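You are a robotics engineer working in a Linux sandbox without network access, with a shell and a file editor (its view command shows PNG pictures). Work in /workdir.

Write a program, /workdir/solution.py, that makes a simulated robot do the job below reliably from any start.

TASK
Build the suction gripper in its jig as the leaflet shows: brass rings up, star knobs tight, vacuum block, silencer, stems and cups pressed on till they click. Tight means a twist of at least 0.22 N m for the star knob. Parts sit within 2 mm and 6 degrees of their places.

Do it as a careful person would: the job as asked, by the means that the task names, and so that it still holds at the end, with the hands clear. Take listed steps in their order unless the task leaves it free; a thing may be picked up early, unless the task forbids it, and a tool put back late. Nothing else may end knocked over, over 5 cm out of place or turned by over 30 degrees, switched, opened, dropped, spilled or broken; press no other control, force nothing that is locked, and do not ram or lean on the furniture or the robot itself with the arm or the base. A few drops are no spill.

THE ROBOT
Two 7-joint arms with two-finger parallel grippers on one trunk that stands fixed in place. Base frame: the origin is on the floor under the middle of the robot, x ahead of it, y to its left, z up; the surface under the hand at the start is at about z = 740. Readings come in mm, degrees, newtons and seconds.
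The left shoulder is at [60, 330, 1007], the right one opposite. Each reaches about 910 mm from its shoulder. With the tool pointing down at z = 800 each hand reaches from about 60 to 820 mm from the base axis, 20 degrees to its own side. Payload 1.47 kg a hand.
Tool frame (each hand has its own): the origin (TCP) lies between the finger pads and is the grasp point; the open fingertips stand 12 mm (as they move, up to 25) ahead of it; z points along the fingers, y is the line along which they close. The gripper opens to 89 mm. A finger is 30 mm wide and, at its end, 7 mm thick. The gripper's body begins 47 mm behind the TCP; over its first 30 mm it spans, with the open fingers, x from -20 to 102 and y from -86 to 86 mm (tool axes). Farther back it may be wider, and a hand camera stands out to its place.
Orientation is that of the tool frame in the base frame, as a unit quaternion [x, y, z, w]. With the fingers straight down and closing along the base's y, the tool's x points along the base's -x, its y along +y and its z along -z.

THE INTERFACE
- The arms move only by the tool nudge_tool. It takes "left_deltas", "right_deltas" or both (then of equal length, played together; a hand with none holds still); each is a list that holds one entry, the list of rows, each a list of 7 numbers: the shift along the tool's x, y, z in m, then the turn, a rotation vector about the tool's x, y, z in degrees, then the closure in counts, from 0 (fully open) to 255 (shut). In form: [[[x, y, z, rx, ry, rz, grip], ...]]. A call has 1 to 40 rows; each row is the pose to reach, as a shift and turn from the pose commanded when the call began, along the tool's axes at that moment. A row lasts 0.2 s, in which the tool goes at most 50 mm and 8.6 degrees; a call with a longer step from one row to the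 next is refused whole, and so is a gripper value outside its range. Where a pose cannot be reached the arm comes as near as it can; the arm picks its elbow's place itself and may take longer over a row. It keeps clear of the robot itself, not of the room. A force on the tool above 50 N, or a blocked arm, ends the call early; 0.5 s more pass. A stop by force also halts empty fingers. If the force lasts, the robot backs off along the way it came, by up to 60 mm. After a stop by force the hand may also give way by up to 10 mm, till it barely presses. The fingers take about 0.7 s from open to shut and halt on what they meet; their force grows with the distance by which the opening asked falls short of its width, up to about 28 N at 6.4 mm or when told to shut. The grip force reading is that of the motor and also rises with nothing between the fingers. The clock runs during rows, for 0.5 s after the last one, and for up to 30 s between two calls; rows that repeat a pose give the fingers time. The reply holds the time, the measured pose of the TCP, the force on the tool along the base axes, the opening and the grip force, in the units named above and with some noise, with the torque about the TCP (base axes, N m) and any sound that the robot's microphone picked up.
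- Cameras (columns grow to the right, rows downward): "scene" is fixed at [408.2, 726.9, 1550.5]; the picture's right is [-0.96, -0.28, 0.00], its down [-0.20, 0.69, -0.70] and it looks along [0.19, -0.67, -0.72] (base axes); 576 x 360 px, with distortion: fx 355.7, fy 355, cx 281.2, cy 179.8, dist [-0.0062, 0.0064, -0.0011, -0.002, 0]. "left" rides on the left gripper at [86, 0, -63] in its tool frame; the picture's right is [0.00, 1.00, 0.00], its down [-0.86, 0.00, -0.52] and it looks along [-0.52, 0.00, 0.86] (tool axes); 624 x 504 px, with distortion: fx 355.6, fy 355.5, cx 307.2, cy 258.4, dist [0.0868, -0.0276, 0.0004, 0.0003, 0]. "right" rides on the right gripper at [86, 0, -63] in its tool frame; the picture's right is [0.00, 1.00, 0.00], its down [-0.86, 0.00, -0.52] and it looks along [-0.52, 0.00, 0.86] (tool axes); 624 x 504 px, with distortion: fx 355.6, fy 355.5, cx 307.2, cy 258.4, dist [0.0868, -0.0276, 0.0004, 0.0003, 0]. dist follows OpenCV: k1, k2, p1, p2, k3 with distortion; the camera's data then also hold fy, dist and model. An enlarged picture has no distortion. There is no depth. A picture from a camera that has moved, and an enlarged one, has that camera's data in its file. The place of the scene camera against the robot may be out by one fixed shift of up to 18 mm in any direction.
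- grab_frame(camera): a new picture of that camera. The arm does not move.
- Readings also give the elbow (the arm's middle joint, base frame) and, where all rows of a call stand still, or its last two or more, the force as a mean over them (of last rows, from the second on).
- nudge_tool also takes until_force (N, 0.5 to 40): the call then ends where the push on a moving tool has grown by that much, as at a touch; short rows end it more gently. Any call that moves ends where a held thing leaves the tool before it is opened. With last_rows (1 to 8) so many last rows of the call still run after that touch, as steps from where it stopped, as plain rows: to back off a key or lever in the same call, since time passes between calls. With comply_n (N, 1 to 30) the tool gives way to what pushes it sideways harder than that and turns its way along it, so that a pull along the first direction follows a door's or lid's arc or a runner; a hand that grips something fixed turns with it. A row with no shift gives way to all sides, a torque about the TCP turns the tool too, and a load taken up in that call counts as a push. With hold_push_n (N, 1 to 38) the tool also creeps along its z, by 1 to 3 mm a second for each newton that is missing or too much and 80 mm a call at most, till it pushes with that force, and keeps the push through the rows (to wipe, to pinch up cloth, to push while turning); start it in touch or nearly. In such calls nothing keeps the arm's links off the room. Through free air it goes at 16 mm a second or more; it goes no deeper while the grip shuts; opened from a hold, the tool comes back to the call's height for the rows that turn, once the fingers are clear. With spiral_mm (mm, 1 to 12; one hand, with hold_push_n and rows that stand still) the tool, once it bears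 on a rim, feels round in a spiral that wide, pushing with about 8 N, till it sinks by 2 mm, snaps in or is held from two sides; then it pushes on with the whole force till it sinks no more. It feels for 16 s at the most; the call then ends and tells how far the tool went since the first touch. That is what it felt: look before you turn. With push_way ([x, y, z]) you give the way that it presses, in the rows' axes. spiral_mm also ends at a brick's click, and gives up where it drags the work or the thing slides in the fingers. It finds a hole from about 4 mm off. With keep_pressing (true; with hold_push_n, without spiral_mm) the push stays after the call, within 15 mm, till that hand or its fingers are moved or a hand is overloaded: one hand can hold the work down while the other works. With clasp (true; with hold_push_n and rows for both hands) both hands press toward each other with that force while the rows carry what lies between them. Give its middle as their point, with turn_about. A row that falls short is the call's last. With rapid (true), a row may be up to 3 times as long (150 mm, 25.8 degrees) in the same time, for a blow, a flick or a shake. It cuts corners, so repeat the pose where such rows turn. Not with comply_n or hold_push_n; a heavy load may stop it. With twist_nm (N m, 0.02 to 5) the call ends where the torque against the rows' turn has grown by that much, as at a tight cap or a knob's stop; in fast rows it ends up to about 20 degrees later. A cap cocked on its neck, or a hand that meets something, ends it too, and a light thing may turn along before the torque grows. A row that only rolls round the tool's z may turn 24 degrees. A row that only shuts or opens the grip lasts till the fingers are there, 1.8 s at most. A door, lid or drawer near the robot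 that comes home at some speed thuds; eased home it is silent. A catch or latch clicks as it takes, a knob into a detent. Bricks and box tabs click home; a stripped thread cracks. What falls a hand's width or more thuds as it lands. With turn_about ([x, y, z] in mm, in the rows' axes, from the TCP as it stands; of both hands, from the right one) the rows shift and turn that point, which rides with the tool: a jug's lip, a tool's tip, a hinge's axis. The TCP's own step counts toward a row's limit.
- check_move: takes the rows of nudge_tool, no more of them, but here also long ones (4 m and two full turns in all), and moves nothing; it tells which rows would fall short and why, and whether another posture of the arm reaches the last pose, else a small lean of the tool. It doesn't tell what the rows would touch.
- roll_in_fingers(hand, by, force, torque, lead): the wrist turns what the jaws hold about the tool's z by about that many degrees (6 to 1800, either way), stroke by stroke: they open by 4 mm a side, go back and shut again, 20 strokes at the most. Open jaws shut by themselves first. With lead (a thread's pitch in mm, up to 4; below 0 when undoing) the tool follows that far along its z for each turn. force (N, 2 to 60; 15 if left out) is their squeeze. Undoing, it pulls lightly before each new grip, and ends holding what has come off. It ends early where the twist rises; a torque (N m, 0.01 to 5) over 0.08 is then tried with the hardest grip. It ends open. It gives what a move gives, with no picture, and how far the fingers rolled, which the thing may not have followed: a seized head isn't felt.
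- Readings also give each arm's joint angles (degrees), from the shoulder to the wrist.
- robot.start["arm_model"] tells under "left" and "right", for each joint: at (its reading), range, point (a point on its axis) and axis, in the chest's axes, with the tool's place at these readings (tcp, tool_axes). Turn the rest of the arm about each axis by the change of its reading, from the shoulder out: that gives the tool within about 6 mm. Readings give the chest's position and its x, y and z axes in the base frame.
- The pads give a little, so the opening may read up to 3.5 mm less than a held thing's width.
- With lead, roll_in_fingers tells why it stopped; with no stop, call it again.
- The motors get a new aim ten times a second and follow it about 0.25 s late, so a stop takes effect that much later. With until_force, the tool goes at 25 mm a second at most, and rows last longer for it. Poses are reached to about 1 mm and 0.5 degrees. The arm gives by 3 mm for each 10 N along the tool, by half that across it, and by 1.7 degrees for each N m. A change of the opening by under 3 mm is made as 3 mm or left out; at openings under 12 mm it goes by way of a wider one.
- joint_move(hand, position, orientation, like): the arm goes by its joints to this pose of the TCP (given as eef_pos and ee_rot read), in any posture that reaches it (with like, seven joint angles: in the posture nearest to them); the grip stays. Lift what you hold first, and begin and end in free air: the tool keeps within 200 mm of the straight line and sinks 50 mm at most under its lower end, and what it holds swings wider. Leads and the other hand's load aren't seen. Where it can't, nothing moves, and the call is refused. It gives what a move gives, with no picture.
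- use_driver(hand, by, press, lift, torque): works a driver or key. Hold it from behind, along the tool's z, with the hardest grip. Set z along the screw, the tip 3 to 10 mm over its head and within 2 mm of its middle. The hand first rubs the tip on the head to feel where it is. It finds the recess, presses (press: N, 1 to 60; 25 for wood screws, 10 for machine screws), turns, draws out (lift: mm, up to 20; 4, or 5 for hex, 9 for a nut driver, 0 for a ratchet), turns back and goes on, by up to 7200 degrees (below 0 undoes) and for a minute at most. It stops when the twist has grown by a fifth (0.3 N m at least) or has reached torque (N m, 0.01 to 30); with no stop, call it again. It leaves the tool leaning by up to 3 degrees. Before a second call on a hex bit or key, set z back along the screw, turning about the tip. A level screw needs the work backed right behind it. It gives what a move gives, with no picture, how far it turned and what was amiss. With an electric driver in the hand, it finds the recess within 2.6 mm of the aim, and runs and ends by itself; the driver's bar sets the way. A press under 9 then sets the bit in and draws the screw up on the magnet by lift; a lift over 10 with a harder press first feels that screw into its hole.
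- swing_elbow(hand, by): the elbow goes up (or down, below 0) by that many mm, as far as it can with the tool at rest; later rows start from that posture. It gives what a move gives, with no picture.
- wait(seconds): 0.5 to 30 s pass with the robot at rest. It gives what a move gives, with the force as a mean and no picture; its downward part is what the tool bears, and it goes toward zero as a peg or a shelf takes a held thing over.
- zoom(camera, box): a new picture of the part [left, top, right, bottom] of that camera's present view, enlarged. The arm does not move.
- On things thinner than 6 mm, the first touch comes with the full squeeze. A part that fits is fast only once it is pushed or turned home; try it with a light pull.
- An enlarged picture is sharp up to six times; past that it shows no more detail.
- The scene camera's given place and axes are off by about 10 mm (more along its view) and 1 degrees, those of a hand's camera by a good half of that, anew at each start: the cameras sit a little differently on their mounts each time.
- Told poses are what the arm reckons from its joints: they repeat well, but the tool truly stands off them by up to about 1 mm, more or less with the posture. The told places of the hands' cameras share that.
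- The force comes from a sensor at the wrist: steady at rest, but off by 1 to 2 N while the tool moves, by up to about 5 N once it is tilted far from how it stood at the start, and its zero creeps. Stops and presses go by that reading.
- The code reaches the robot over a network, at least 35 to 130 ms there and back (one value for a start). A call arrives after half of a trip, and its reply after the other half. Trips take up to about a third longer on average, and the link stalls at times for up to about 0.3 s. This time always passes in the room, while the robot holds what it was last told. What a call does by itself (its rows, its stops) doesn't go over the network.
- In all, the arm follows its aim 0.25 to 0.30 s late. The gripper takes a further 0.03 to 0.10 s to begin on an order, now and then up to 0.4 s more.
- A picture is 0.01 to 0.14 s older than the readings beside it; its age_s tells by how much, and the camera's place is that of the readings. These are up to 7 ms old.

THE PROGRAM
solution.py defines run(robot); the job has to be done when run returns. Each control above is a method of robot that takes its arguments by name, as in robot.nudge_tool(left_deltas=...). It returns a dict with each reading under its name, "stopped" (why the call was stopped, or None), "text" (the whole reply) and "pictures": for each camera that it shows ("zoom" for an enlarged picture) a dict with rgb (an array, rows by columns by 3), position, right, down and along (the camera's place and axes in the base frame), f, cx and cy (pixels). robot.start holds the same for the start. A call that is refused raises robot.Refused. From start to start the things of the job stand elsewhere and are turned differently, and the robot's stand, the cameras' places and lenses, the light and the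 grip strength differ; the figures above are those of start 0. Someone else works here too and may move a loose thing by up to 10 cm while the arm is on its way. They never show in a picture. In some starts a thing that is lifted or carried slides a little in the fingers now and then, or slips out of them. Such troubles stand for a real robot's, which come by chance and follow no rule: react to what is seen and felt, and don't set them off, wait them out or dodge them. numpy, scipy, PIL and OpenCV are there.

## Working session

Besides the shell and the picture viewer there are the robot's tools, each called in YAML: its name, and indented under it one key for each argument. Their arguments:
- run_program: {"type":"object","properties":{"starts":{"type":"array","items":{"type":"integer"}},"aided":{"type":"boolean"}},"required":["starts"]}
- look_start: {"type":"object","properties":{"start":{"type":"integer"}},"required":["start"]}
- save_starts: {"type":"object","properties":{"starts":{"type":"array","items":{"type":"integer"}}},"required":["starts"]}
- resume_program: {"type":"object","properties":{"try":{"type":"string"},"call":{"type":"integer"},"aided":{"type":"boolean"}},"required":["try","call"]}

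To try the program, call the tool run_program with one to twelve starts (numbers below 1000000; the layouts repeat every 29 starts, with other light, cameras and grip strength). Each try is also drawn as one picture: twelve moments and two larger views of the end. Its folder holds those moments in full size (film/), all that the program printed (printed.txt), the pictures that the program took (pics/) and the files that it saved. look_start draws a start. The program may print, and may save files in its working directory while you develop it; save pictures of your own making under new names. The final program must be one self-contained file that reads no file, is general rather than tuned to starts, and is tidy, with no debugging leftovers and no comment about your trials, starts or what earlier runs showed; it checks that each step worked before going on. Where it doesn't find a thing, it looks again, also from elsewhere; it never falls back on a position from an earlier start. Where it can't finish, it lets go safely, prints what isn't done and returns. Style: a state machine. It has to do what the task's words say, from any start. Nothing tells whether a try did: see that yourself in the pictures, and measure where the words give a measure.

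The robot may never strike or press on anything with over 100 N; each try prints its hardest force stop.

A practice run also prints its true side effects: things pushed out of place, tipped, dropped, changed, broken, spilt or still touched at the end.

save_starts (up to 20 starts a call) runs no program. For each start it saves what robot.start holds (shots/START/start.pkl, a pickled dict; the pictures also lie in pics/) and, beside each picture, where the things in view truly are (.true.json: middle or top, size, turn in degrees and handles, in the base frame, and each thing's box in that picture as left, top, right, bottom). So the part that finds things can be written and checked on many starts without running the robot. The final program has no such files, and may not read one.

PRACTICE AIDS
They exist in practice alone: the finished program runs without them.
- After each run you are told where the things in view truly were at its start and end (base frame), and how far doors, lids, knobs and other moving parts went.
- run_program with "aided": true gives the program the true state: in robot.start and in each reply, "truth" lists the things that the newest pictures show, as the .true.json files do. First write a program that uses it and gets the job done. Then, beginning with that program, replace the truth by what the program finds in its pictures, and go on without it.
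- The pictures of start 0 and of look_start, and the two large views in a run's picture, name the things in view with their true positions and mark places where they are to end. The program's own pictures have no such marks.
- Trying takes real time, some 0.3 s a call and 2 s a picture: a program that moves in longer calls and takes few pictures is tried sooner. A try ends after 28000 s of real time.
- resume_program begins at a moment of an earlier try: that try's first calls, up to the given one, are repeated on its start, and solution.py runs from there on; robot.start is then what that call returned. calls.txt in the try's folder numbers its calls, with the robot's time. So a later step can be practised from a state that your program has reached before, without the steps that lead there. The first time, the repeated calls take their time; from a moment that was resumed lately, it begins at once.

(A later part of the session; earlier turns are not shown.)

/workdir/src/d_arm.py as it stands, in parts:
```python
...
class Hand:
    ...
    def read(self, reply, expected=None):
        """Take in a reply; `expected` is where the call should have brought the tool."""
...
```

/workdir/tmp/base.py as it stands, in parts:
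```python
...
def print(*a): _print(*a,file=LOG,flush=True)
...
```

View /workdir/tmp/m.png

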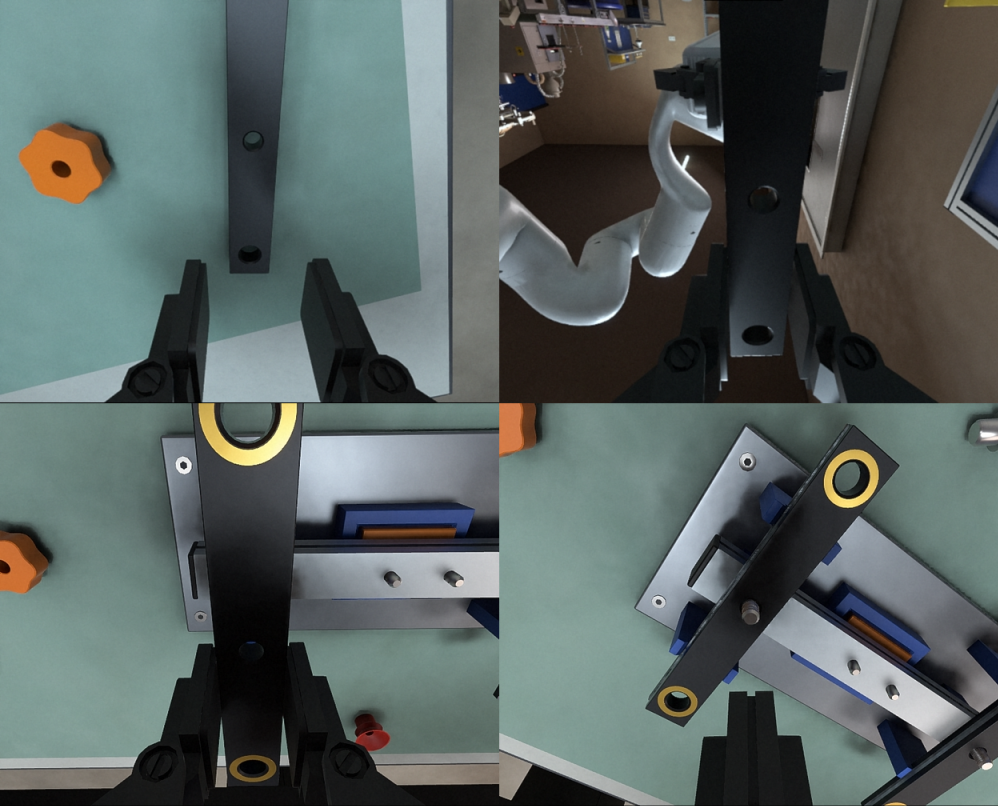

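```bash
cd /workdir && cp -r src old/src_035 && cat src/a_geom.py && sed -n 1,300p src/c_vision.py
```

```text
import heapq
import itertools
from dataclasses import dataclass, replace
from enum import Enum, auto
from functools import lru_cache

import cv2
import numpy as np
from scipy.optimize import least_squares
from scipy.spatial.transform import Rotation

UP = np.array([0.0, 0.0, 1.0])
TABLE = 740.0
MAT, GREY, RED, ORANGE, YELLOW, BLUE, CREAM, DARK = (1 << i for i in range(8))


# ------------------------------------------------------------------ geometry

def unit(v):
    v = np.asarray(v, float)
    return v / np.maximum(np.linalg.norm(v, axis=-1, keepdims=True), 1e-9)


def dot(a, b):
    return (a * b).sum(-1)


def shift(x=0.0, y=0.0, z=0.0):
    pose = np.eye(4)
    pose[:3, 3] = x, y, z
    return pose


def turn(x=0.0, y=0.0, z=0.0):
    """Pose that turns by a rotation vector in degrees."""
    pose = np.eye(4)
    pose[:3, :3] = cv2.Rodrigues(np.radians(np.array([x, y, z], float)))[0]
    return pose


def small(v):
    """Pose from a shift (mm) and a rotation vector (degrees)."""
    return shift(*v[:3]) @ turn(*v[3:6])


def vector(pose):
    return np.r_[pose[:3, 3], Rotation.from_matrix(pose[:3, :3]).as_rotvec(degrees=True)]


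def inv(pose):
    return np.linalg.inv(pose)


def apply(pose, points):
    return np.asarray(points, float) @ pose[:3, :3].T + pose[:3, 3]


def heading(direction):
    return float(np.degrees(np.arctan2(direction[1], direction[0])))


def angle_between(a, b):
    return float(np.degrees(np.arccos(np.clip(unit(a) @ unit(b), -1, 1))))


def wrap(angle, period=360.0):
    return (angle + period / 2) % period - period / 2


def within(points, low, high):
    return ((points > low) & (points < high)).all(-1)


def spaced(a, b, step):
    """Evenly spread points between a and b, without the ends."""
    a, b = np.asarray(a, float), np.asarray(b, float)
    n = max(1, round(np.linalg.norm(b - a) / step))
    return a + np.multiply.outer((np.arange(n) + 0.5) / n, b - a)


def circle(x, y, z, r, step):
    t = np.linspace(0, 2 * np.pi, max(8, round(2 * np.pi * r / step)), endpoint=False)
    return np.c_[x + r * np.cos(t), y + r * np.sin(t), z + 0 * t], np.c_[-np.sin(t), np.cos(t), 0 * t]


def loop(corners):
    return [(corners[i - 1], corners[i]) for i in range(len(corners))]


def rectangle(x0, x1, y0, y1, z):
    return loop([(x0, y0, z), (x1, y0, z), (x1, y1, z), (x0, y1, z)])


def uprights(x0, x1, y0, y1, z0, z1):
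    return [((x, y, z0), (x, y, z1)) for x in (x0, x1) for y in (y0, y1)]


def wireframe(x0, x1, y0, y1, z0, z1):
    return rectangle(x0, x1, y0, y1, z0) + rectangle(x0, x1, y0, y1, z1) + uprights(x0, x1, y0, y1, z0, z1)


class Shape:
    """A rigid form: its solids, their coloured skin, and the edges that a camera can see on it.

    boxes are (x0, x1, y0, y1, z0, z1, colour); cones and cores are (x, y, z0, r0, z1, r1, colour)
    about z, and cones also show an outline; lines are (from, to); rings are (x, y, z, r) about z;
    bores are rings that lie sunk in the top and show from above.
    """

    def __init__(self, boxes=(), cones=(), cores=(), lines=(), rings=(), bores=(), step=2.0, grain=4.0, see_through=False):
        boxes = np.array(boxes, float).reshape(-1, 7)
        self.low = np.minimum(boxes[:, 0:6:2], boxes[:, 1:6:2])
        self.high = np.maximum(boxes[:, 0:6:2], boxes[:, 1:6:2])
        self.cones = np.array(cones, float).reshape(-1, 7)
        self.rounds = np.array([*cones, *cores], float).reshape(-1, 7)
        self.step, self.see_through = step, see_through
        self.bores = [circle(*ring, step / 2) for ring in bores]
        strokes = [(np.zeros((0, 3)), np.zeros((0, 3)))] + [circle(*ring, step) for ring in rings]
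        strokes += [self.stroke(a, b) for a, b in lines]
        self.points, self.tangents = (np.vstack(part) for part in zip(*strokes))
        patches = []
        for low, high, colour in zip(self.low, self.high, boxes[:, 6]):
            ticks = [np.r_[a, spaced(a, b, grain), b] for a, b in zip(low, high)]
            grid = np.stack(np.meshgrid(*ticks), -1).reshape(-1, 3)
            faces = ((grid == low) | (grid == high)).sum(1)
            patches += [(grid[faces == 1], colour), (grid[faces > 1], 0)]
        for x, y, z0, r0, z1, r1, colour in self.rounds:
            patches += [(circle(x, y, z, r, grain)[0], colour) for z, r in spaced((z0, r0), (z1, r1), grain)]
            for z, rim in ((z0, r0), (z1, r1)):
                patches += [(circle(x, y, z, r, grain)[0], colour) for r in spaced(0, rim, grain)]
                patches.append((circle(x, y, z, rim, grain)[0], 0))
        skin = np.vstack([points for points, _ in patches])
        colours = np.concatenate([np.full(len(points), int(colour)) for points, colour in patches])
        outside = self.distance(skin) > -0.3
        self.skin, self.colours = skin[outside], colours[outside]
        self.bounds = self.skin.min(0), self.skin.max(0)
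        self.centre = sum(self.bounds) / 2
        self.radius = np.linalg.norm(self.skin - self.centre, axis=1).max()

    def stroke(self, a, b):
        points = spaced(a, b, self.step)
        return points, np.tile(unit(np.subtract(b, a)), (len(points), 1))

    def edges(self, eye):
        """The edge points that can be seen from the eye, and their directions."""
        strokes = [(self.points, self.tangents)]
        for x, y, z0, r0, z1, r1, _ in self.cones:
            rel = eye - [x, y, z0]
            c = (r0 + (r1 - r0) / (z1 - z0) * rel[2]) / max(np.hypot(rel[0], rel[1]), 1e-6)
            if abs(c) < 1:
                for t in np.arctan2(rel[1], rel[0]) + np.array([-1, 1]) * np.arccos(c):
                    strokes.append(self.stroke((x + r0 * np.cos(t), y + r0 * np.sin(t), z0),
                                               (x + r1 * np.cos(t), y + r1 * np.sin(t), z1)))
        points, tangents = (np.vstack(part) for part in zip(*strokes))
        seen = ~self.hides(points, eye) | self.see_through
        strokes = [(points[seen], tangents[seen])] + self.bores * bool(eye[2] > np.hypot(eye[0], eye[1]))
        return tuple(np.vstack(part) for part in zip(*strokes))

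    def hides(self, points, eye, grow=-0.2):
        """Which of the points this shape hides from the eye."""
        points = points[:, None]
        ray = eye - points
        ray = np.where(np.abs(ray) < 1e-6, 1e-6, ray)
        t0, t1 = (self.low - grow - points) / ray, (self.high + grow - points) / ray
        hidden = (np.maximum(np.minimum(t0, t1).max(2), 0) < np.minimum(np.maximum(t0, t1).min(2), 1)).any(1)
        x, y, z0, r0, z1, r1, _ = self.rounds.T
        (px, py, pz), (dx, dy, dz) = np.moveaxis(points, 2, 0), np.moveaxis(ray, 2, 0)
        t0, t1 = (z0 - grow - pz) / dz, (z1 + grow - pz) / dz
        low, high = np.maximum(np.minimum(t0, t1), 0), np.minimum(np.maximum(t0, t1), 1)
        nearest = np.clip(((x - px) * dx + (y - py) * dy) / (dx * dx + dy * dy), low, high)
        for t in (low, nearest, high):
            radius = r0 + (r1 - r0) * (pz + t * dz - z0) / (z1 - z0) + grow
            hidden |= ((low < high) & (np.hypot(px + t * dx - x, py + t * dy - y) < radius)).any(1)
        return hidden

    def distance(self, points):
        """How far each point is from the shape; below zero inside it."""
        best = np.full(len(points), 1e4)
        for low, high in zip(self.low, self.high):
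            best = np.minimum(best, beyond(*(np.abs(points - (low + high) / 2) - (high - low) / 2).T))
        for x, y, z0, r0, z1, r1, _ in self.rounds:
            radial = np.hypot(points[:, 0] - x, points[:, 1] - y) - np.interp(points[:, 2], (z0, z1), (r0, r1))
            best = np.minimum(best, beyond(radial, np.abs(points[:, 2] - (z0 + z1) / 2) - (z1 - z0) / 2))
        return best


def beyond(*gaps):
    """Signed distance from the gaps along perpendicular axes."""
    return np.sqrt(sum(np.maximum(gap, 0) ** 2 for gap in gaps)) + np.minimum(np.maximum.reduce(gaps), 0)


# ------------------------------------------------------------------ vision

MOUNT = shift(86, 0, -63)
MOUNT[:3, :3] = np.array([[0, 1, 0], [-0.8558, 0, -0.5173], [-0.5173, 0, 0.8558]]).T
DIRECTIONS = 8


@dataclass(eq=False)
class Thing:
    kind: Kind
    pose: np.ndarray
    quality: float = 0.0

    @property
    def shape(self):
        return self.kind.shape

    @property
    def centre(self):
        return apply(self.pose, self.shape.centre)

    def hides(self, points, eye, grow=0.5):
        back = inv(self.pose)
        return self.shape.hides(apply(back, points), apply(back, eye), grow)


class Camera:
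    """What is learnt about one hand camera: the error of its told place, and the mat's colour in it."""

    def __init__(self):
        self.correction = np.eye(4)
        self.mat = None

    def learn_colour(self, rgb):
        logs = np.log(cv2.GaussianBlur(rgb.astype(np.float32), (0, 0), 1.5) + 4)[::3, ::3].reshape(-1, 3)
        red, blue = logs[:, 0] - logs[:, 1], logs[:, 2] - logs[:, 1]
        green = (red < -0.08) & (red > -0.5) & (red + blue < -0.14) & (blue < 0.08) & (logs[:, 1] > 4)
        if green.mean() > 0.25 or self.mat is None:
            self.mat = np.median(logs[green if green.any() else ~green], axis=0)


class View:
    """One picture of a hand camera."""

    def __init__(self, picture, camera, opening):
        self.rgb = np.ascontiguousarray(picture['rgb'])
        self.camera = camera
        self.gripper = gripper_shape(round(opening))
        self.told = shift(*picture['position'])
        self.told[:3, :3] = Rotation.from_matrix(np.array([picture[k] for k in ('right', 'down', 'along')]).T).as_matrix()
        self.focal = np.array([picture['f'], picture.get('fy', picture['f'])])
        self.middle = np.array([picture['cx'], picture['cy']])
        self.wide = 'dist' in picture
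        self.dist = picture['dist'] if self.wide else np.zeros(5)
        self.tool = self.told @ inv(MOUNT)
        soft = cv2.GaussianBlur(np.sqrt(self.rgb.astype(np.float32) / 255), (0, 0), 0.8)
        self.noise = float(np.median(np.linalg.norm(soft[::3, 2:] - soft[::3, :-2], axis=2))) / 2
        self.soft = (soft * 65000).astype(np.uint16)
        self.levels, self.tracked = {}, {}

    @property
    def pose(self):
        return self.told @ self.camera.correction

    @property
    def eye(self):
        return self.pose[:3, 3]

    def scale(self, point):
        """Pixels to the mm at a point."""
        return self.focal[0] / np.linalg.norm(point - self.eye)

    def rebase(self, move):
        """Take it that the hand truly stood elsewhere, by that move."""
        self.told, self.tool = move @ self.told, move @ self.tool

    def pixels(self, points):
        """Pixels of points in the camera's frame."""
        depth = np.maximum(points[..., 2], 1e-3)
        x, y = np.clip(points[..., 0] / depth, -1.5, 1.5), np.clip(points[..., 1] / depth, -1.5, 1.5)
        k1, k2, p1, p2, _ = self.dist
        r2 = x * x + y * y
        k = 1 + k1 * r2 + k2 * r2 * r2
        bent = [x * k + 2 * p1 * x * y + p2 * (r2 + 2 * x * x), y * k + 2 * p2 * x * y + p1 * (r2 + 2 * y * y)]
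        return self.middle + self.focal * np.stack(bent, -1)

    def sample(self, pixels):
        """The root of the smoothed colour, from 0 to 1, at a table of pixels."""
        values = cv2.remap(self.soft, pixels.astype(np.float32), None, cv2.INTER_LINEAR, borderMode=cv2.BORDER_REPLICATE)
        return values / np.float32(65000)

    def inside(self, pixels, border=3):
        return within(pixels, border, np.array(self.rgb.shape[1::-1]) - 1 - border)

    def behind_fingers(self, points, grow=1.5):
        back = inv(self.tool)
        lens = apply(back, self.eye)
        points = apply(back, points)
        return self.gripper.hides(points, lens + 30 * unit(points - lens)[:, None], grow)

    def shows(self, points, hiders=()):
        """Which points of the room lie in the picture with nothing before them."""
        seen = self.inside(self.pixels(apply(inv(self.pose), points))) & ~self.behind_fingers(points)
        for thing in hiders:
            along = unit(points - self.eye)
            close = seen & (np.linalg.norm(np.cross(thing.centre - self.eye, along), axis=1) < thing.shape.radius + 2)
            seen[close] = ~thing.hides(points[close], self.eye)
        return seen

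    def colours(self, rgb):
        """The colour classes, as bits, of smoothed pixel values."""
        logs = np.log(rgb + 4) - self.camera.mat
        a, b = logs[..., 0] - logs[..., 1] - 0.17, logs[..., 2] - logs[..., 1] - 0.09
        light = logs.max(-1)
        mat = (a < -0.085) & (a > -0.4) & (a + b < -0.15) & (b > -0.25) & (light > -1.3)
        classes = {MAT: mat,
                   GREY: (a > -0.11) & (a < 0.16) & (np.abs(b) < 0.2) & (a + b > -0.19) & (light > -0.9),
                   DARK: (np.abs(a) < 0.3) & (np.abs(b) < 0.3) & (light < -0.55) & ~mat,
                   RED: (a > 0.35) & (b > -0.45 * a),
                   ORANGE: (a > 0.3) & (b < -0.45 * a) & (b > -2.2 * a),
                   YELLOW: (a > 0) & (a < 0.55) & (b < -0.3) & (b < -1.5 * a),
                   BLUE: (b > 0.2) & (a < -0.03),
                   CREAM: (a > 0.02) & (a < 0.25) & (b < -0.1) & (b > -0.45) & (light > -0.3)}
        return sum(mask.astype(np.uint8) * np.uint8(bit) for bit, mask in classes.items())

    def level(self, distance, grain):
        """The picture prepared for searching, with pixels of about `grain` mm at that distance."""
        shrink = 1.5 ** max(0, round(np.log(grain * self.focal[0] / distance) / np.log(1.5)))
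        if shrink not in self.levels:
            self.levels[shrink] = Level(self, shrink)
        return self.levels[shrink]


class Level:
    """A shrunk, undistorted picture as colour classes and edge strength by direction."""

    def __init__(self, view, shrink):
        self.focal, self.middle = view.focal / shrink, view.middle / shrink
        self.size = np.round(np.array(view.rgb.shape[1::-1]) / shrink).astype(int)
        rays = self.rays(*np.indices(self.size[::-1]))
        source = view.pixels(rays).astype(np.float32)
        rgb = cv2.remap(cv2.GaussianBlur(view.rgb.astype(np.float32), (0, 0), 0.55 * shrink + 0.2), source, None,
                        cv2.INTER_LINEAR, borderMode=cv2.BORDER_REPLICATE)
        blocked = np.array([view.behind_fingers(apply(view.pose, 200 * row), 2.0) for row in rays[1::3, 1::3]], np.uint8)
        self.valid = view.inside(source, 1) & (cv2.resize(blocked, tuple(self.size)) == 0)
        self.valid[[0, -1]] = self.valid[:, [0, -1]] = False
        self.colours = view.colours(rgb) * self.valid
        soft = np.sqrt(rgb / 255)
        dx, dy = cv2.Sobel(soft, -1, 1, 0, scale=1 / 8), cv2.Sobel(soft, -1, 0, 1, scale=1 / 8)
        angles = np.linspace(0, np.pi, DIRECTIONS, endpoint=False, dtype=np.float32)
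        across = np.stack([np.linalg.norm(dy * np.cos(t) - dx * np.sin(t), axis=2) for t in angles], -1)
        floor = float(0.004 + 1.5 * view.noise / shrink)
        strength = np.clip((across - 1.2 * np.roll(across, DIRECTIONS // 2, -1) - floor) / 0.025, 0, 1)
        self.corners = cv2.dilate(np.minimum(*np.split(cv2.blur(strength, (15, 15)), 2, -1)).max(-1), np.ones((5, 5))) > 0.035
        self.edges = (255 * (0.7 * cv2.dilate(strength, np.ones((3, 3))) + 0.3 * strength)).astype(np.uint8)

    def rays(self, v, u):
        return np.stack([*((np.array([u, v]).T - self.middle) / self.focal).T, np.ones(u.shape)], -1)

    def cells(self, points):
        uv = np.rint(self.middle + self.focal * points[..., :2] / np.maximum(points[..., 2:], 1e-3))
        uv = np.clip(uv, 0, self.size - 1).astype(np.int32)
        return uv[..., 1], uv[..., 0]


def thin(count, limit):
    return np.linspace(0, count - 1, min(count, limit)).astype(int)


def visible_skin(shape, eye, limit):
    pick = np.flatnonzero(shape.colours)
    pick = pick[thin(len(pick), 3 * limit)]
    pick = pick[~shape.hides(shape.skin[pick], eye)]
    return shape.skin[pick], shape.colours[pick]


def sweep(view, shape, pose, offsets, grain, count=90):
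    """Evidence, from -0.5 to 0.5, that the shape stands at the pose shifted by each of the offsets."""
    back = inv(view.pose)
    placed = back @ pose
    level = view.level(np.linalg.norm(apply(placed, shape.centre)), grain)
    eye = inv(placed)[:3, 3]
    points, tangents = shape.edges(eye)
    pick = thin(len(points), count)
    points, tangents = apply(placed, points[pick]), tangents[pick] @ placed[:3, :3].T
    flat = tangents[:, :2] * points[:, 2:] - points[:, :2] * tangents[:, 2:]
    direction = np.rint(np.arctan2(flat[:, 1], flat[:, 0]) * DIRECTIONS / np.pi).astype(int) % DIRECTIONS
    moves = (offsets @ back[:3, :3].T).astype(np.float32)[:, None]
    v, u = level.cells(points.astype(np.float32) + moves)
    evidence = ((level.edges[v, u, direction] / np.float32(255) - 0.3) * level.valid[v, u]).mean(1)
    skin, colours = visible_skin(shape, eye, 25)
    if len(skin):
        v, u = level.cells(apply(placed, skin).astype(np.float32) + moves)
        evidence += 0.6 * ((((level.colours[v, u] & colours) > 0) - 0.7) * level.valid[v, u]).mean(1)
    return evidence


def match_edges(view, placed, points, tangents, reach):
    """For each edge point: the edge's normal in the picture, the nearest real edge and its strength."""
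    pixels = view.pixels(apply(placed, points))
    along = unit(view.pixels(apply(placed, points + 0.1 * tangents)) - pixels)
    normals = np.c_[-along[:, 1], along[:, 0]]
    steps = np.arange(-np.ceil(2.5 * reach + 2), np.ceil(2.5 * reach + 2) + 0.1, 0.5)
    line = pixels[:, None] + normals[:, None] * steps[None, :, None]
    profile = sum(view.sample(line + side * along[:, None]) for side in (-1.5, 0, 1.5)) / 3
    slope, steps = np.linalg.norm(profile[:, 2:] - profile[:, :-2], axis=2), steps[1:-1]
    peaks = (slope[:, 1:-1] > slope[:, :-2]) & (slope[:, 1:-1] >= slope[:, 2:]) & (slope[:, 1:-1] > 0.008 + 1.5 * view.noise)
    merit = peaks * np.minimum(slope[:, 1:-1], 0.05) * np.exp(-0.5 * (steps[1:-1] / reach) ** 2)
    best, rows = merit.argmax(1) + 1, np.arange(len(points))
    before, top, after = slope[rows, best - 1], slope[rows, best], slope[rows, best + 1]
    found = merit.max(1) > 0
    offsets = found * (steps[best] + 0.25 * (before - after) / np.minimum(before - 2 * top + after, -1e-6))
    return normals, pixels + normals * offsets[:, None], offsets, found * np.minimum(top / 0.04, 1)


def visible_edges(view, thing, hiders):
    points, tangents = thing.shape.edges(apply(inv(thing.pose), view.eye))
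    seen = view.shows(apply(thing.pose, points), hiders) if len(points) else np.zeros(0, bool)
    return points[seen], tangents[seen], seen.mean() if len(points) else 0.0


def adjust(things, views, model, spread, slack, hiders=()):
    """Fit the parameters x of model(x) -> (move of the things, move of the camera) to the pictures' edges."""
    spread = np.asarray(spread, float)
    x = np.zeros(len(spread))
    for stage, reach_mm in enumerate(slack * np.array([1, 0.7, 0.5, 0.35, 0.25, 0.15, 0.1])):
        moves = [model(x + 1e-3 * e) for e in [0 * x, *np.eye(len(x))]]
        residuals, slopes, scales = [], [], []
        for view, thing in itertools.product(views, things):
            placed = [inv(view.pose @ camera) @ move @ thing.pose for move, camera in moves]
            if stage in (0, 3):
                others = [Thing(t.kind, moves[0][0] @ t.pose) for t in things if t is not thing] + list(hiders)
                view.tracked[thing] = visible_edges(view, Thing(thing.kind, view.pose @ placed[0]), others)
            points, tangents, _ = view.tracked[thing]
            if len(points) < 5:
                continue
            reach = max(1.2, reach_mm * view.focal[0] / np.linalg.norm(apply(placed[0], points).mean(0)))
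            normals, targets, _, weights = match_edges(view, placed[0], points, tangents, reach)
            errors = np.array([dot(view.pixels(apply(p, points)) - targets, normals) * weights for p in placed])
            residuals.append(errors[0])
            slopes.append((errors[1:] - errors[0]).T / 1e-3)
            scales.append(np.full(len(points), max(reach / 2.5, 0.6)))
        if not residuals:
            break
        r, jacobian, scale = np.concatenate(residuals), np.vstack(slopes), np.concatenate(scales)
        step = np.zeros(len(x))
        for _ in range(6):
            w = 0.25 / (scale ** 2 + (r + jacobian @ step) ** 2)
            step = -np.linalg.solve(jacobian.T @ (jacobian * w[:, None]) + np.diag(spread ** -2.0),
                                    jacobian.T @ (w * r) + x / spread ** 2)
        x = x + step
    for view in views:
        view.tracked.clear()
    return model(x)


def fit(things, views, spread, slack=3.0, hiders=(), axes=UPRIGHT):
    """The move that lays the things on the pictures; spread is its likely size along and about the axes."""
    pivot = axes.copy()
    pivot[:3, 3] = things[0].centre
    back = inv(pivot)
    return adjust(things, views, lambda x: (pivot @ small(x) @ back, UPRIGHT), spread, slack, hiders)[0]


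def judge(thing, view, hiders=()):
    """How well the picture agrees with the thing (0 to 1), and how much of the thing it can show."""
    points, tangents, share = visible_edges(view, thing, hiders)
    if len(points) < 8:
        return 0.0, 0.0
    placed = inv(view.pose) @ thing.pose
    tolerance = max(1.0, 0.5 * view.scale(thing.centre))
    _, _, offsets, weights = match_edges(view, placed, points, tangents, tolerance)
    quality = np.mean((np.abs(offsets) < tolerance) * np.minimum(2 * weights, 1))
    skin, colours = visible_skin(thing.shape, inv(placed)[:3, 3], 60)
    seen = view.shows(apply(thing.pose, skin), hiders) if len(skin) else np.zeros(0, bool)
    if seen.sum() > 3:
        rgb = 255 * view.sample(view.pixels(apply(placed, skin[seen]))[None]) ** 2
        quality *= min(1.0, np.mean(view.colours(rgb) & colours[seen] > 0) / 0.8)
    return float(quality), share


def spots(view, level, mask, height):
    """Where the rays of the marked pixels meet the level plane at that height."""
    rays = level.rays(*np.nonzero(mask)) @ view.pose[:3, :3].T
    rays = rays[rays[:, 2] < -0.45 * np.linalg.norm(rays, axis=1)]
    return view.eye + rays * ((height - view.eye[2]) / rays[:, 2:])


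def key_spots(view, kind, height, pitch):
    """Grid points at which the picture has the colour and the corners to hold the middle of such a thing."""
    distance = (view.eye[2] - height) / max(-view.pose[2, 2], 0.5)
    level = view.level(distance, 1.2)
    reach = 2 * round(kind.key_reach * level.focal[0] / distance) + 1
    mask = cv2.dilate((level.colours & kind.key > 0).astype(np.uint8), np.ones((reach, reach))) > 0
    if kind.key & METAL:
        mask &= level.corners
    points = spots(view, level, mask & level.valid, height)
    cells = np.unique(np.rint(points[:, :2] / pitch), axis=0)
```

```bash
cd /workdir && sed -n 300,402p src/c_vision.py; sed -n 420,438p src/c_vision.py; sed -n 471,570p src/c_vision.py; cat src/[a-z]_*.py | awk '{ if (length($0)>120) n++; if (length($0)>130) m++ } END {print n, m}'; python3 -m pyflakes --version; python3 -m pycodestyle --version; python3 -m black --version
```

```text
    cells = np.unique(np.rint(points[:, :2] / pitch), axis=0)
    return np.c_[cells * pitch, np.full(len(cells), height)]


def resting(rest, shape, support):
    """The pose of a resting thing whose middle is over the origin."""
    pose = shift(z=support) @ rest
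    pose[:2, 3] -= apply(pose, shape.centre)[:2]
    return pose


def guesses(view, kind, rest, support, allowed, limit):
    """The most likely places in one picture, as (evidence, pose)."""
    start = resting(rest, kind.shape, support)
    grain = max(1.2, kind.shape.radius / 50)
    points = key_spots(view, kind, apply(start, kind.shape.centre)[2], 1.7 * grain)
    points = points[allowed(view, points)] * [1, 1, 0]
    period = kind.period if abs(rest[2, 2]) > 0.999 else 360
    yaws = np.linspace(0, period, max(1, int(period * kind.shape.radius / (230 * grain))), endpoint=False)
    evidence = np.zeros((len(yaws), len(points)))
    tiles = np.unique(np.floor(points / (70 * grain)), axis=0, return_inverse=True)[1].ravel()
    for tile in np.unique(tiles):
        middle = points[tiles == tile].mean(0)
        for row, yaw in zip(evidence, yaws):
            row[tiles == tile] = sweep(view, kind.shape, shift(*middle) @ turn(z=yaw) @ start, points[tiles == tile] - middle, grain)
    found, best = [], evidence.max(0)
    while len(found) < limit and len(best) and best.max() > 0.05:
        i = best.argmax()
        found.append((best[i], shift(*points[i]) @ turn(z=yaws[evidence[:, i].argmax()]) @ start))
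        best[np.linalg.norm(points - points[i], axis=1) < 0.6 * kind.shape.radius] = 0
    return found


def rib_guesses(view, kind, rest, support, allowed, limit):
    """The places at which one picture shows the ribs of a lying stem, as (evidence, pose)."""
    pitch, spacing, height = 0.6, 3.0, support + 14
    level = view.level(400, 6.0)
    points = spots(view, level, level.valid, height)
    points = points[np.linalg.norm(points - view.eye, axis=1) < 0.95 * view.focal[0]]
    if len(points) < 10:
        return []
    x, y = np.meshgrid(*(np.arange(low, high, pitch) for low, high in zip(points.min(0)[:2], points.max(0)[:2])))
    plane = np.stack([x, y, height + 0 * x], -1)
    source = view.pixels(apply(inv(view.pose), plane))
    flat = view.sample(source).mean(2)
    fine = (flat - cv2.GaussianBlur(flat, (0, 0), 2.0)) * view.inside(source)
    u, v = np.meshgrid(*[pitch * np.arange(-20, 21)] * 2)
    yaws, evidence = np.arange(0, 180, 10), []
    for yaw in np.radians(yaws):
        along, across = u * np.cos(yaw) + v * np.sin(yaw), v * np.cos(yaw) - u * np.sin(yaw)
        window = np.exp(-0.5 * ((along / 6) ** 2 + (across / 2.5) ** 2))
        window /= window.sum()
        waves = [cv2.filter2D(fine, -1, window * wave(2 * np.pi * along / spacing)) for wave in (np.cos, np.sin)]
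        evidence.append(np.hypot(*waves) / (np.sqrt(np.abs(cv2.filter2D(fine ** 2, -1, window))) + 0.006))
    best = np.max(evidence, axis=0)
    peaks = (best > 0.17) & (best == cv2.dilate(best, np.ones((25, 25))))
    points, turns, marks = plane[peaks], yaws[np.array(evidence)[:, peaks].argmax(0)], best[peaks]
    start = resting(rest, kind.shape, support)
    order = [i for i in np.argsort(-marks) if allowed(view, points[[i]])[0]]
    return [(marks[i], shift(*points[i, :2]) @ turn(z=turns[i]) @ start) for i in order[:limit]]


def best_view(thing, views, hiders):
    """The picture that shows the thing best, if any shows enough of it."""
    shares = [visible_edges(view, thing, hiders)[2] for view in views]
    merits = [share ** 3 * view.scale(thing.centre) for view, share in zip(views, shares)]
    best = int(np.argmax(merits))
    return views[best] if shares[best] > 0.35 else None


def settle(thing, view, hiders, slack=2.0, lift=0.1, lean=0.05):
    """The thing fitted to the picture; by default as one that rests on a level surface."""
    spread = (slack, slack, lift, lean, lean, 60 * slack / thing.shape.radius)
    result = Thing(thing.kind, fit([thing], [view], spread, slack, hiders) @ thing.pose)
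    quality, share = judge(result, view, hiders)
    result.quality = quality * min(1.0, share / 0.6)
    return result


def about(point, move):
    return shift(*point) @ move @ shift(*-np.asarray(point))


def grid(*ticks):
    return np.array(list(itertools.product(*ticks)), float)


def sharpen(thing, view, turns, offsets):
    """The best of the thing's poses after one of the turns (about its middle) and one of the shifts."""
    poses = [about(thing.centre, move) @ thing.pose for move in turns]
    grain = max(0.6, thing.shape.radius / 90)
    evidence = np.array([sweep(view, thing.shape, pose, offsets, grain, 160) for pose in poses])
    row, column = np.unravel_index(evidence.argmax(), evidence.shape)
    return Thing(thing.kind, shift(*offsets[column]) @ poses[row])


def spun(thing, view):
    """A knob turned about its axis to where the picture shows its lobes; other things as they are."""
    if thing.kind is not KNOB:
        return thing
    return sharpen(thing, view, [turn(*thing.pose[:3, 2] * a) for a in range(-30, 30, 5)], grid((-1, 0, 1), (-1, 0, 1), [0]))


def grounded(thing, eye, others):
    """The thing slid along the line of sight till it lies on the bench or on another thing."""
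    ray, skin = unit(thing.centre - eye), apply(thing.pose, thing.shape.skin)
    near = [t for t in others if np.linalg.norm(t.centre - thing.centre) < t.shape.radius + thing.shape.radius]
    for step in np.arange(-15, 15.1, 0.5):
        points = skin + step * ray
        if points[:, 2].min() < TABLE or any(t.shape.distance(apply(inv(t.pose), points)).min() < -1.2 for t in near):
            break
    return Thing(thing.kind, shift(*step * ray) @ thing.pose)


def tumbled(thing, view, hiders):
    """The thing fitted to the picture as one that may lean on something."""
    leans, offsets = np.arange(-24, 25, 8), grid(np.arange(-4, 5), np.arange(-4, 5), [0])
    thing = sharpen(thing, view, [turn(*angles) for angles in grid(leans, leans, (-8, 0, 8))], offsets)
    thing = grounded(settle(thing, view, hiders, 2.5, 3.0, 6.0), view.eye, hiders)
    return settle(thing, view, hiders, 1.0, 0.1, 3.0)


def in_fingers(thing, views):
    """A held part fitted to the pictures: as it was gripped, or else slid downward, or lying anyhow between the pads."""
    tool, view = views[0].tool, views[-1]

    def fitted(start, slide, swing, favour):
        spread = (slide, 0.3, slide, 0.5, swing, 5 if thing.kind is KNOB else 0.5)
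        seen = Thing(thing.kind, fit([start], views, spread, 1.5, axes=tool) @ start.pose)
        seen.quality = judge(seen, view)[0]
        return seen.quality + favour, seen

    def moved(start, offset, swing=0.0):
        return Thing(thing.kind, shift(*offset) @ about(start.centre, turn(*tool[:3, 1] * swing)) @ start.pose)

    def best():
        return max(options, key=lambda option: option[0])[1]

    options = [fitted(thing, 0.5, 2, 0.08)]
    if best().quality > 0.92:
        return best()
    ways = [-UP] if tool[2, 2] < -0.9 else [-UP, tool[:3, 2]]
    options += [fitted(moved(thing, way * length), 0.7, 2, 0.04) for way in ways for length in (1.5, 3, 4.5, 6, 8)]
    ray, swing = unit(thing.centre - view.eye), min(3, 100 / thing.shape.radius)
    across = np.cross(ray, tool[:3, 1])
    turns, offsets = [turn(*tool[:3, 1] * swing * k) for k in range(-8, 9)], np.outer(np.arange(-12, 12.1, 0.6), across)
    for depth in (-8, -4, 0, 4, 8, 12):
        start = sharpen(spun(moved(thing, ray * depth), view), view, turns, offsets)
        options.append(fitted(spun(start, view), 2, 4, 0.0))
    for _ in range(2):
        start = max((seen for _, seen in options), key=lambda seen: seen.quality)
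        options += [fitted(moved(start, side * offset, side * lean), 2, 4, 0.0)
                    for side in SIDES for offset, lean in ((4 * ray, 0), (2.5 * across, 0), (0 * ray, 2 * swing))]
    return best()


def search(kind, rest, views, known, allowed, support=TABLE, tries=4):
    """Things of a kind that lie a certain way in the pictures, apart from the known ones."""
    def free(view, points):
        keep = allowed(points)
        keep[keep] = view.shows(points[keep], known)
        return keep

    scouts = [view for view in views if view.wide == (kind.shape.radius > 40)] or views
    guesser = rib_guesses if kind is STEM else guesses
    ranked = [guess for view in scouts for guess in guesser(view, kind, rest, support, free, tries)]
    found = []
    for _, pose in sorted(ranked, key=lambda guess: -guess[0]):
        thing = Thing(kind, pose)
        if len(found) < tries and all(np.linalg.norm(thing.centre - t.centre) > 0.5 * kind.shape.radius for t in found):
            found.append(locate(thing, views, known))
    return found


def overlap(a, b):
    if np.linalg.norm(a.centre - b.centre) > a.shape.radius + b.shape.radius:
        return False
    return bool(np.mean(b.shape.distance(apply(inv(b.pose) @ a.pose, a.shape.skin)) < -1.0) > 0.08
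                or np.linalg.norm(a.centre - b.centre) < 6)


def sweep_region(kind, views, middle, extent, yaws, grain):
    """The best place for a large fixed thing within a region, by all the pictures together."""
    xs, ys = (np.arange(-e, e + 1, 1.7 * grain) for e in extent)
    offsets = np.array([(x, y, 0) for x in xs for y in ys])
    poses = [shift(middle[0], middle[1], TABLE) @ turn(z=yaw) for yaw in yaws]
    evidence = np.array([sum(sweep(view, kind.shape, pose, offsets, grain) for view in views) for pose in poses])
    row, column = np.unravel_index(evidence.argmax(), evidence.shape)
    return Thing(kind, shift(*offsets[column]) @ poses[row], float(evidence.max()))


def calibrate(camera, views, jig):
    """Learn how a camera truly sits on its hand from pictures of the jig; gives the jig's place."""
    def model(x):
        return jig.pose @ shift(x[6], x[7]) @ turn(z=x[8]) @ inv(jig.pose), small(x)

    def errors(x):
        move, correction = model(x)
        gaps = [apply(inv(view.pose @ correction) @ move @ jig.pose, corners) - seen for view, seen in sightings]
        return np.r_[np.ravel(gaps), x / spread]

    spread = np.array([6, 6, 6, 1, 1, 1, 20, 20, 3.0])
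    jig = Thing(JIG, shift(*jig.pose[:2, 3], TABLE) @ turn(z=wrap(heading(jig.pose[:, 0]), 180)))
    corners, sightings = np.array([(x, y, 20) for x in (-50, 50) for y in (-100, 100)]), []
    for view in views:
        rough = sweep_region(JIG, [view], jig.pose[:3, 3], (30, 30), heading(jig.pose[:, 0]) + np.arange(-4, 5, 2), 2.0)
        rough.pose = fit([rough], [view], (4, 4, 6, 1, 1, 2), 4.0) @ rough.pose
        if judge(rough, view)[0] > 0.45:
            sightings.append((view, apply(inv(view.pose) @ rough.pose, corners)))
    if len(sightings) < 3:
        return Thing(JIG, jig.pose, 0.0)
    move, correction = model(least_squares(errors, np.zeros(9), loss='soft_l1').x)
    for slack in (3.0, 1.5):
        jig, camera.correction = Thing(JIG, move @ jig.pose), camera.correction @ correction
        move, correction = adjust([jig], views, model, spread, slack)
    jig, camera.correction = Thing(JIG, move @ jig.pose), camera.correction @ correction
    jig.quality = float(np.median([judge(jig, view)[0] for view in views]))
    return jig
36 7
python3.13: No module named pyflakes
python3.13: No module named pycodestyle
python3.13: No module named black
```

```bash
cd /workdir && for f in src/[a-z]_*.py; do awk -v f=$(basename $f) '{ if (length($0)>120) print f":"NR": "$0 }' $f; done; cat src/[a-z]_*.py > tmp/all.py; python3 - <<'P'
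import ast,re,collections
s=open('/workdir/tmp/all.py').read(); t=ast.parse(s)
words=collections.Counter(re.findall(r'\w+',s))
for n in ast.walk(t):
    if isinstance(n,(ast.FunctionDef,ast.ClassDef)) and words[n.name]<2: print('unused',n.name)
    if isinstance(n,ast.Name) and isinstance(n.ctx,ast.Store) and words[n.id]<2: print('unused var',n.id)
    if isinstance(n,ast.Attribute) and isinstance(n.ctx,ast.Store) and words[n.attr]<2: print('unused attr',n.attr)
for f in ast.walk(t):
    if isinstance(f,ast.FunctionDef):
        st={n.id for n in ast.walk(f) if isinstance(n,ast.Name) and isinstance(n.ctx,ast.Store)}|{a.arg for a in f.args.args}
        ld={n.id for n in ast.walk(f) if isinstance(n,ast.Name) and isinstance(n.ctx,ast.Load)}
        u=st-ld-{'_','self'}
        if u: print(f.name,u)
P
```

```text
a_geom.py:110:     def __init__(self, boxes=(), cones=(), cores=(), lines=(), rings=(), bores=(), step=2.0, grain=4.0, see_through=False):
b_models.py:74:     shape.skin, shape.colours = np.vstack([shape.skin, brass]), np.r_[shape.colours, np.full(len(brass), YELLOW | CREAM)]
b_models.py:176:              (*(Pinch((x, 0, 12), Y, 26, 8, 10, abs(x) / 20) for x in (0, -12, 12)), Pinch((0, 0, 14), X, 60, 10, 0, 1.5),
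b_models.py:181:                  Pinch((0, 0, 17), None, 16, 6.5, 2, 0.3), Pinch((0, 0, 19), Z, 38, 6.5, 0, 1.0)), entry=10, proud=1.5, top=38)
c_vision.py:52:         self.told[:3, :3] = Rotation.from_matrix(np.array([picture[k] for k in ('right', 'down', 'along')]).T).as_matrix()
c_vision.py:91:         values = cv2.remap(self.soft, pixels.astype(np.float32), None, cv2.INTER_LINEAR, borderMode=cv2.BORDER_REPLICATE)
c_vision.py:146:         blocked = np.array([view.behind_fingers(apply(view.pose, 200 * row), 2.0) for row in rays[1::3, 1::3]], np.uint8)
c_vision.py:156:         self.corners = cv2.dilate(np.minimum(*np.split(cv2.blur(strength, (15, 15)), 2, -1)).max(-1), np.ones((5, 5))) > 0.035
c_vision.py:209:     peaks = (slope[:, 1:-1] > slope[:, :-2]) & (slope[:, 1:-1] >= slope[:, 2:]) & (slope[:, 1:-1] > 0.008 + 1.5 * view.noise)
c_vision.py:324:             row[tiles == tile] = sweep(view, kind.shape, shift(*middle) @ turn(z=yaw) @ start, points[tiles == tile] - middle, grain)
c_vision.py:400:     return sharpen(thing, view, [turn(*thing.pose[:3, 2] * a) for a in range(-30, 30, 5)], grid((-1, 0, 1), (-1, 0, 1), [0]))
c_vision.py:404:     """A cross arm turned over if its upper face belies its pose, as only its top has brass; other things as they are."""
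c_vision.py:447:     starts = [sharpen(thing, view, [turn(z=end + a) for a in turns], offsets) for end in ((0,) if standing else (0, 180))]
c_vision.py:472:     """A held part fitted to the pictures: as it was gripped, or else slid downward, or lying anyhow between the pads."""
d_arm.py:113:         self.clicked |= any(line.startswith('heard') and ('snap' in line or 'click' in line) for line in self.text.splitlines())
d_arm.py:162:             more = [[*np.clip(0.2 * excess, -1.5, 1.5) + back * (load[2] > 1), -STEP_DOWN, *0.5 * vector(start @ inv(self.pose))[3:]]]
d_arm.py:174:             reply = self.robot.joint_move(hand=self.side, position=(goal[:3, 3] - self.bias).tolist(), like=joints.tolist(),
e_bench.py:83:         for kind, middle, extent, turns, grain in ((RACK, (50, -270), (60, 60), 6, 2.0), (BIN, (320, -450), (70, 70), 8, 3.0),
e_bench.py:127:         """Where the pictures may show a part, however it lies on the bench or on the jig's plate; the likeliest first."""
f_plan.py:87:     near = [t for t in things if t is not TRUNK and np.linalg.norm(points - t.centre, axis=1).min() < t.shape.radius + 90]
f_plan.py:161:         queue = sorted((stop.cost + strain, i, None) for i, (stop, strain) in enumerate(zip(stops, strains)) if strain < np.inf)
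f_plan.py:194:             if cost == np.inf or any(crowding(fingers, stop.pose @ shift(z=-d), things, least) == np.inf for d in (30, STANDOFF)):
f_plan.py:198:                 if all(crowding(fingers, p, things, least - 1) + crowding(part.shape, p @ offset, things, -1.5) < np.inf for p in way):
f_plan.py:244:         """Ways to lay the part on the mat, or just over it, away from other things and close to a point, as (cost, pose)."""
f_plan.py:249:         costs = np.maximum(min(kind.shape.radius, 60) + 45 - room, 0) / 10 + np.linalg.norm((points - near)[:, :2], axis=1) / 120
f_plan.py:261:         """A carry that lays the part on a free spot; given a seat, one from where it gets there, by a further one if need be."""
f_plan.py:269:                     if seat is None or (self.transfer(moved, things, seat) if further else self.direct(moved, seat, things)):
f_plan.py:312:         pairs = [(offer, catch) for offer in offers for catch in self.workable(taker, [moved(second, offer.target)], things, check)]
f_plan.py:369:                 pose, high = (pointing(point, np.radians(lean) * outward - UP, outward) @ turn(z=roll) @ shift(z=-fingertip(width))
f_plan.py:406:             nearest = [min((gap for body in placed for gap in gaps(*body, group, 20)), default=20) for group in (things, others)]
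f_plan.py:407:             return np.minimum([link_gap(hand.side, joints, things) + 15, min(headroom(*body) for body in placed) - 10, *nearest], 20)
f_plan.py:416:             vias = [start] * bool(first) + [lifted(hand.side, (start + end) / 2, middle)] * bool(middle) + [end] * bool(last)
g_task.py:94:         drift = fit([bench.jig, *bench.built], views[:1], (1.5, 1.5, 1.5, 0.25, 0.25, 0.25), 3.0, [*hiders, *bench.loose])
g_task.py:109:             found = [jig for view in views for jig in search(JIG, UPRIGHT, [view], [], lambda p: p[:, 0] > 200, tries=2)]
g_task.py:147:         points = grid(np.linspace(bench.mat[0, 0] + 100, bench.mat[1, 0] + 40, 3), np.linspace(*bench.mat[:, 1] + (20, -20), 5), [TABLE])
g_task.py:172:                 best = max([locate(suspect, [close], bench.things()), *bench.suspects(kind, [close], 1)], key=lambda t: t.quality)
unused survey
unused choose
unused hand_over
unused set_down
unused inspect
unused fasten
unused review
unused recover
```

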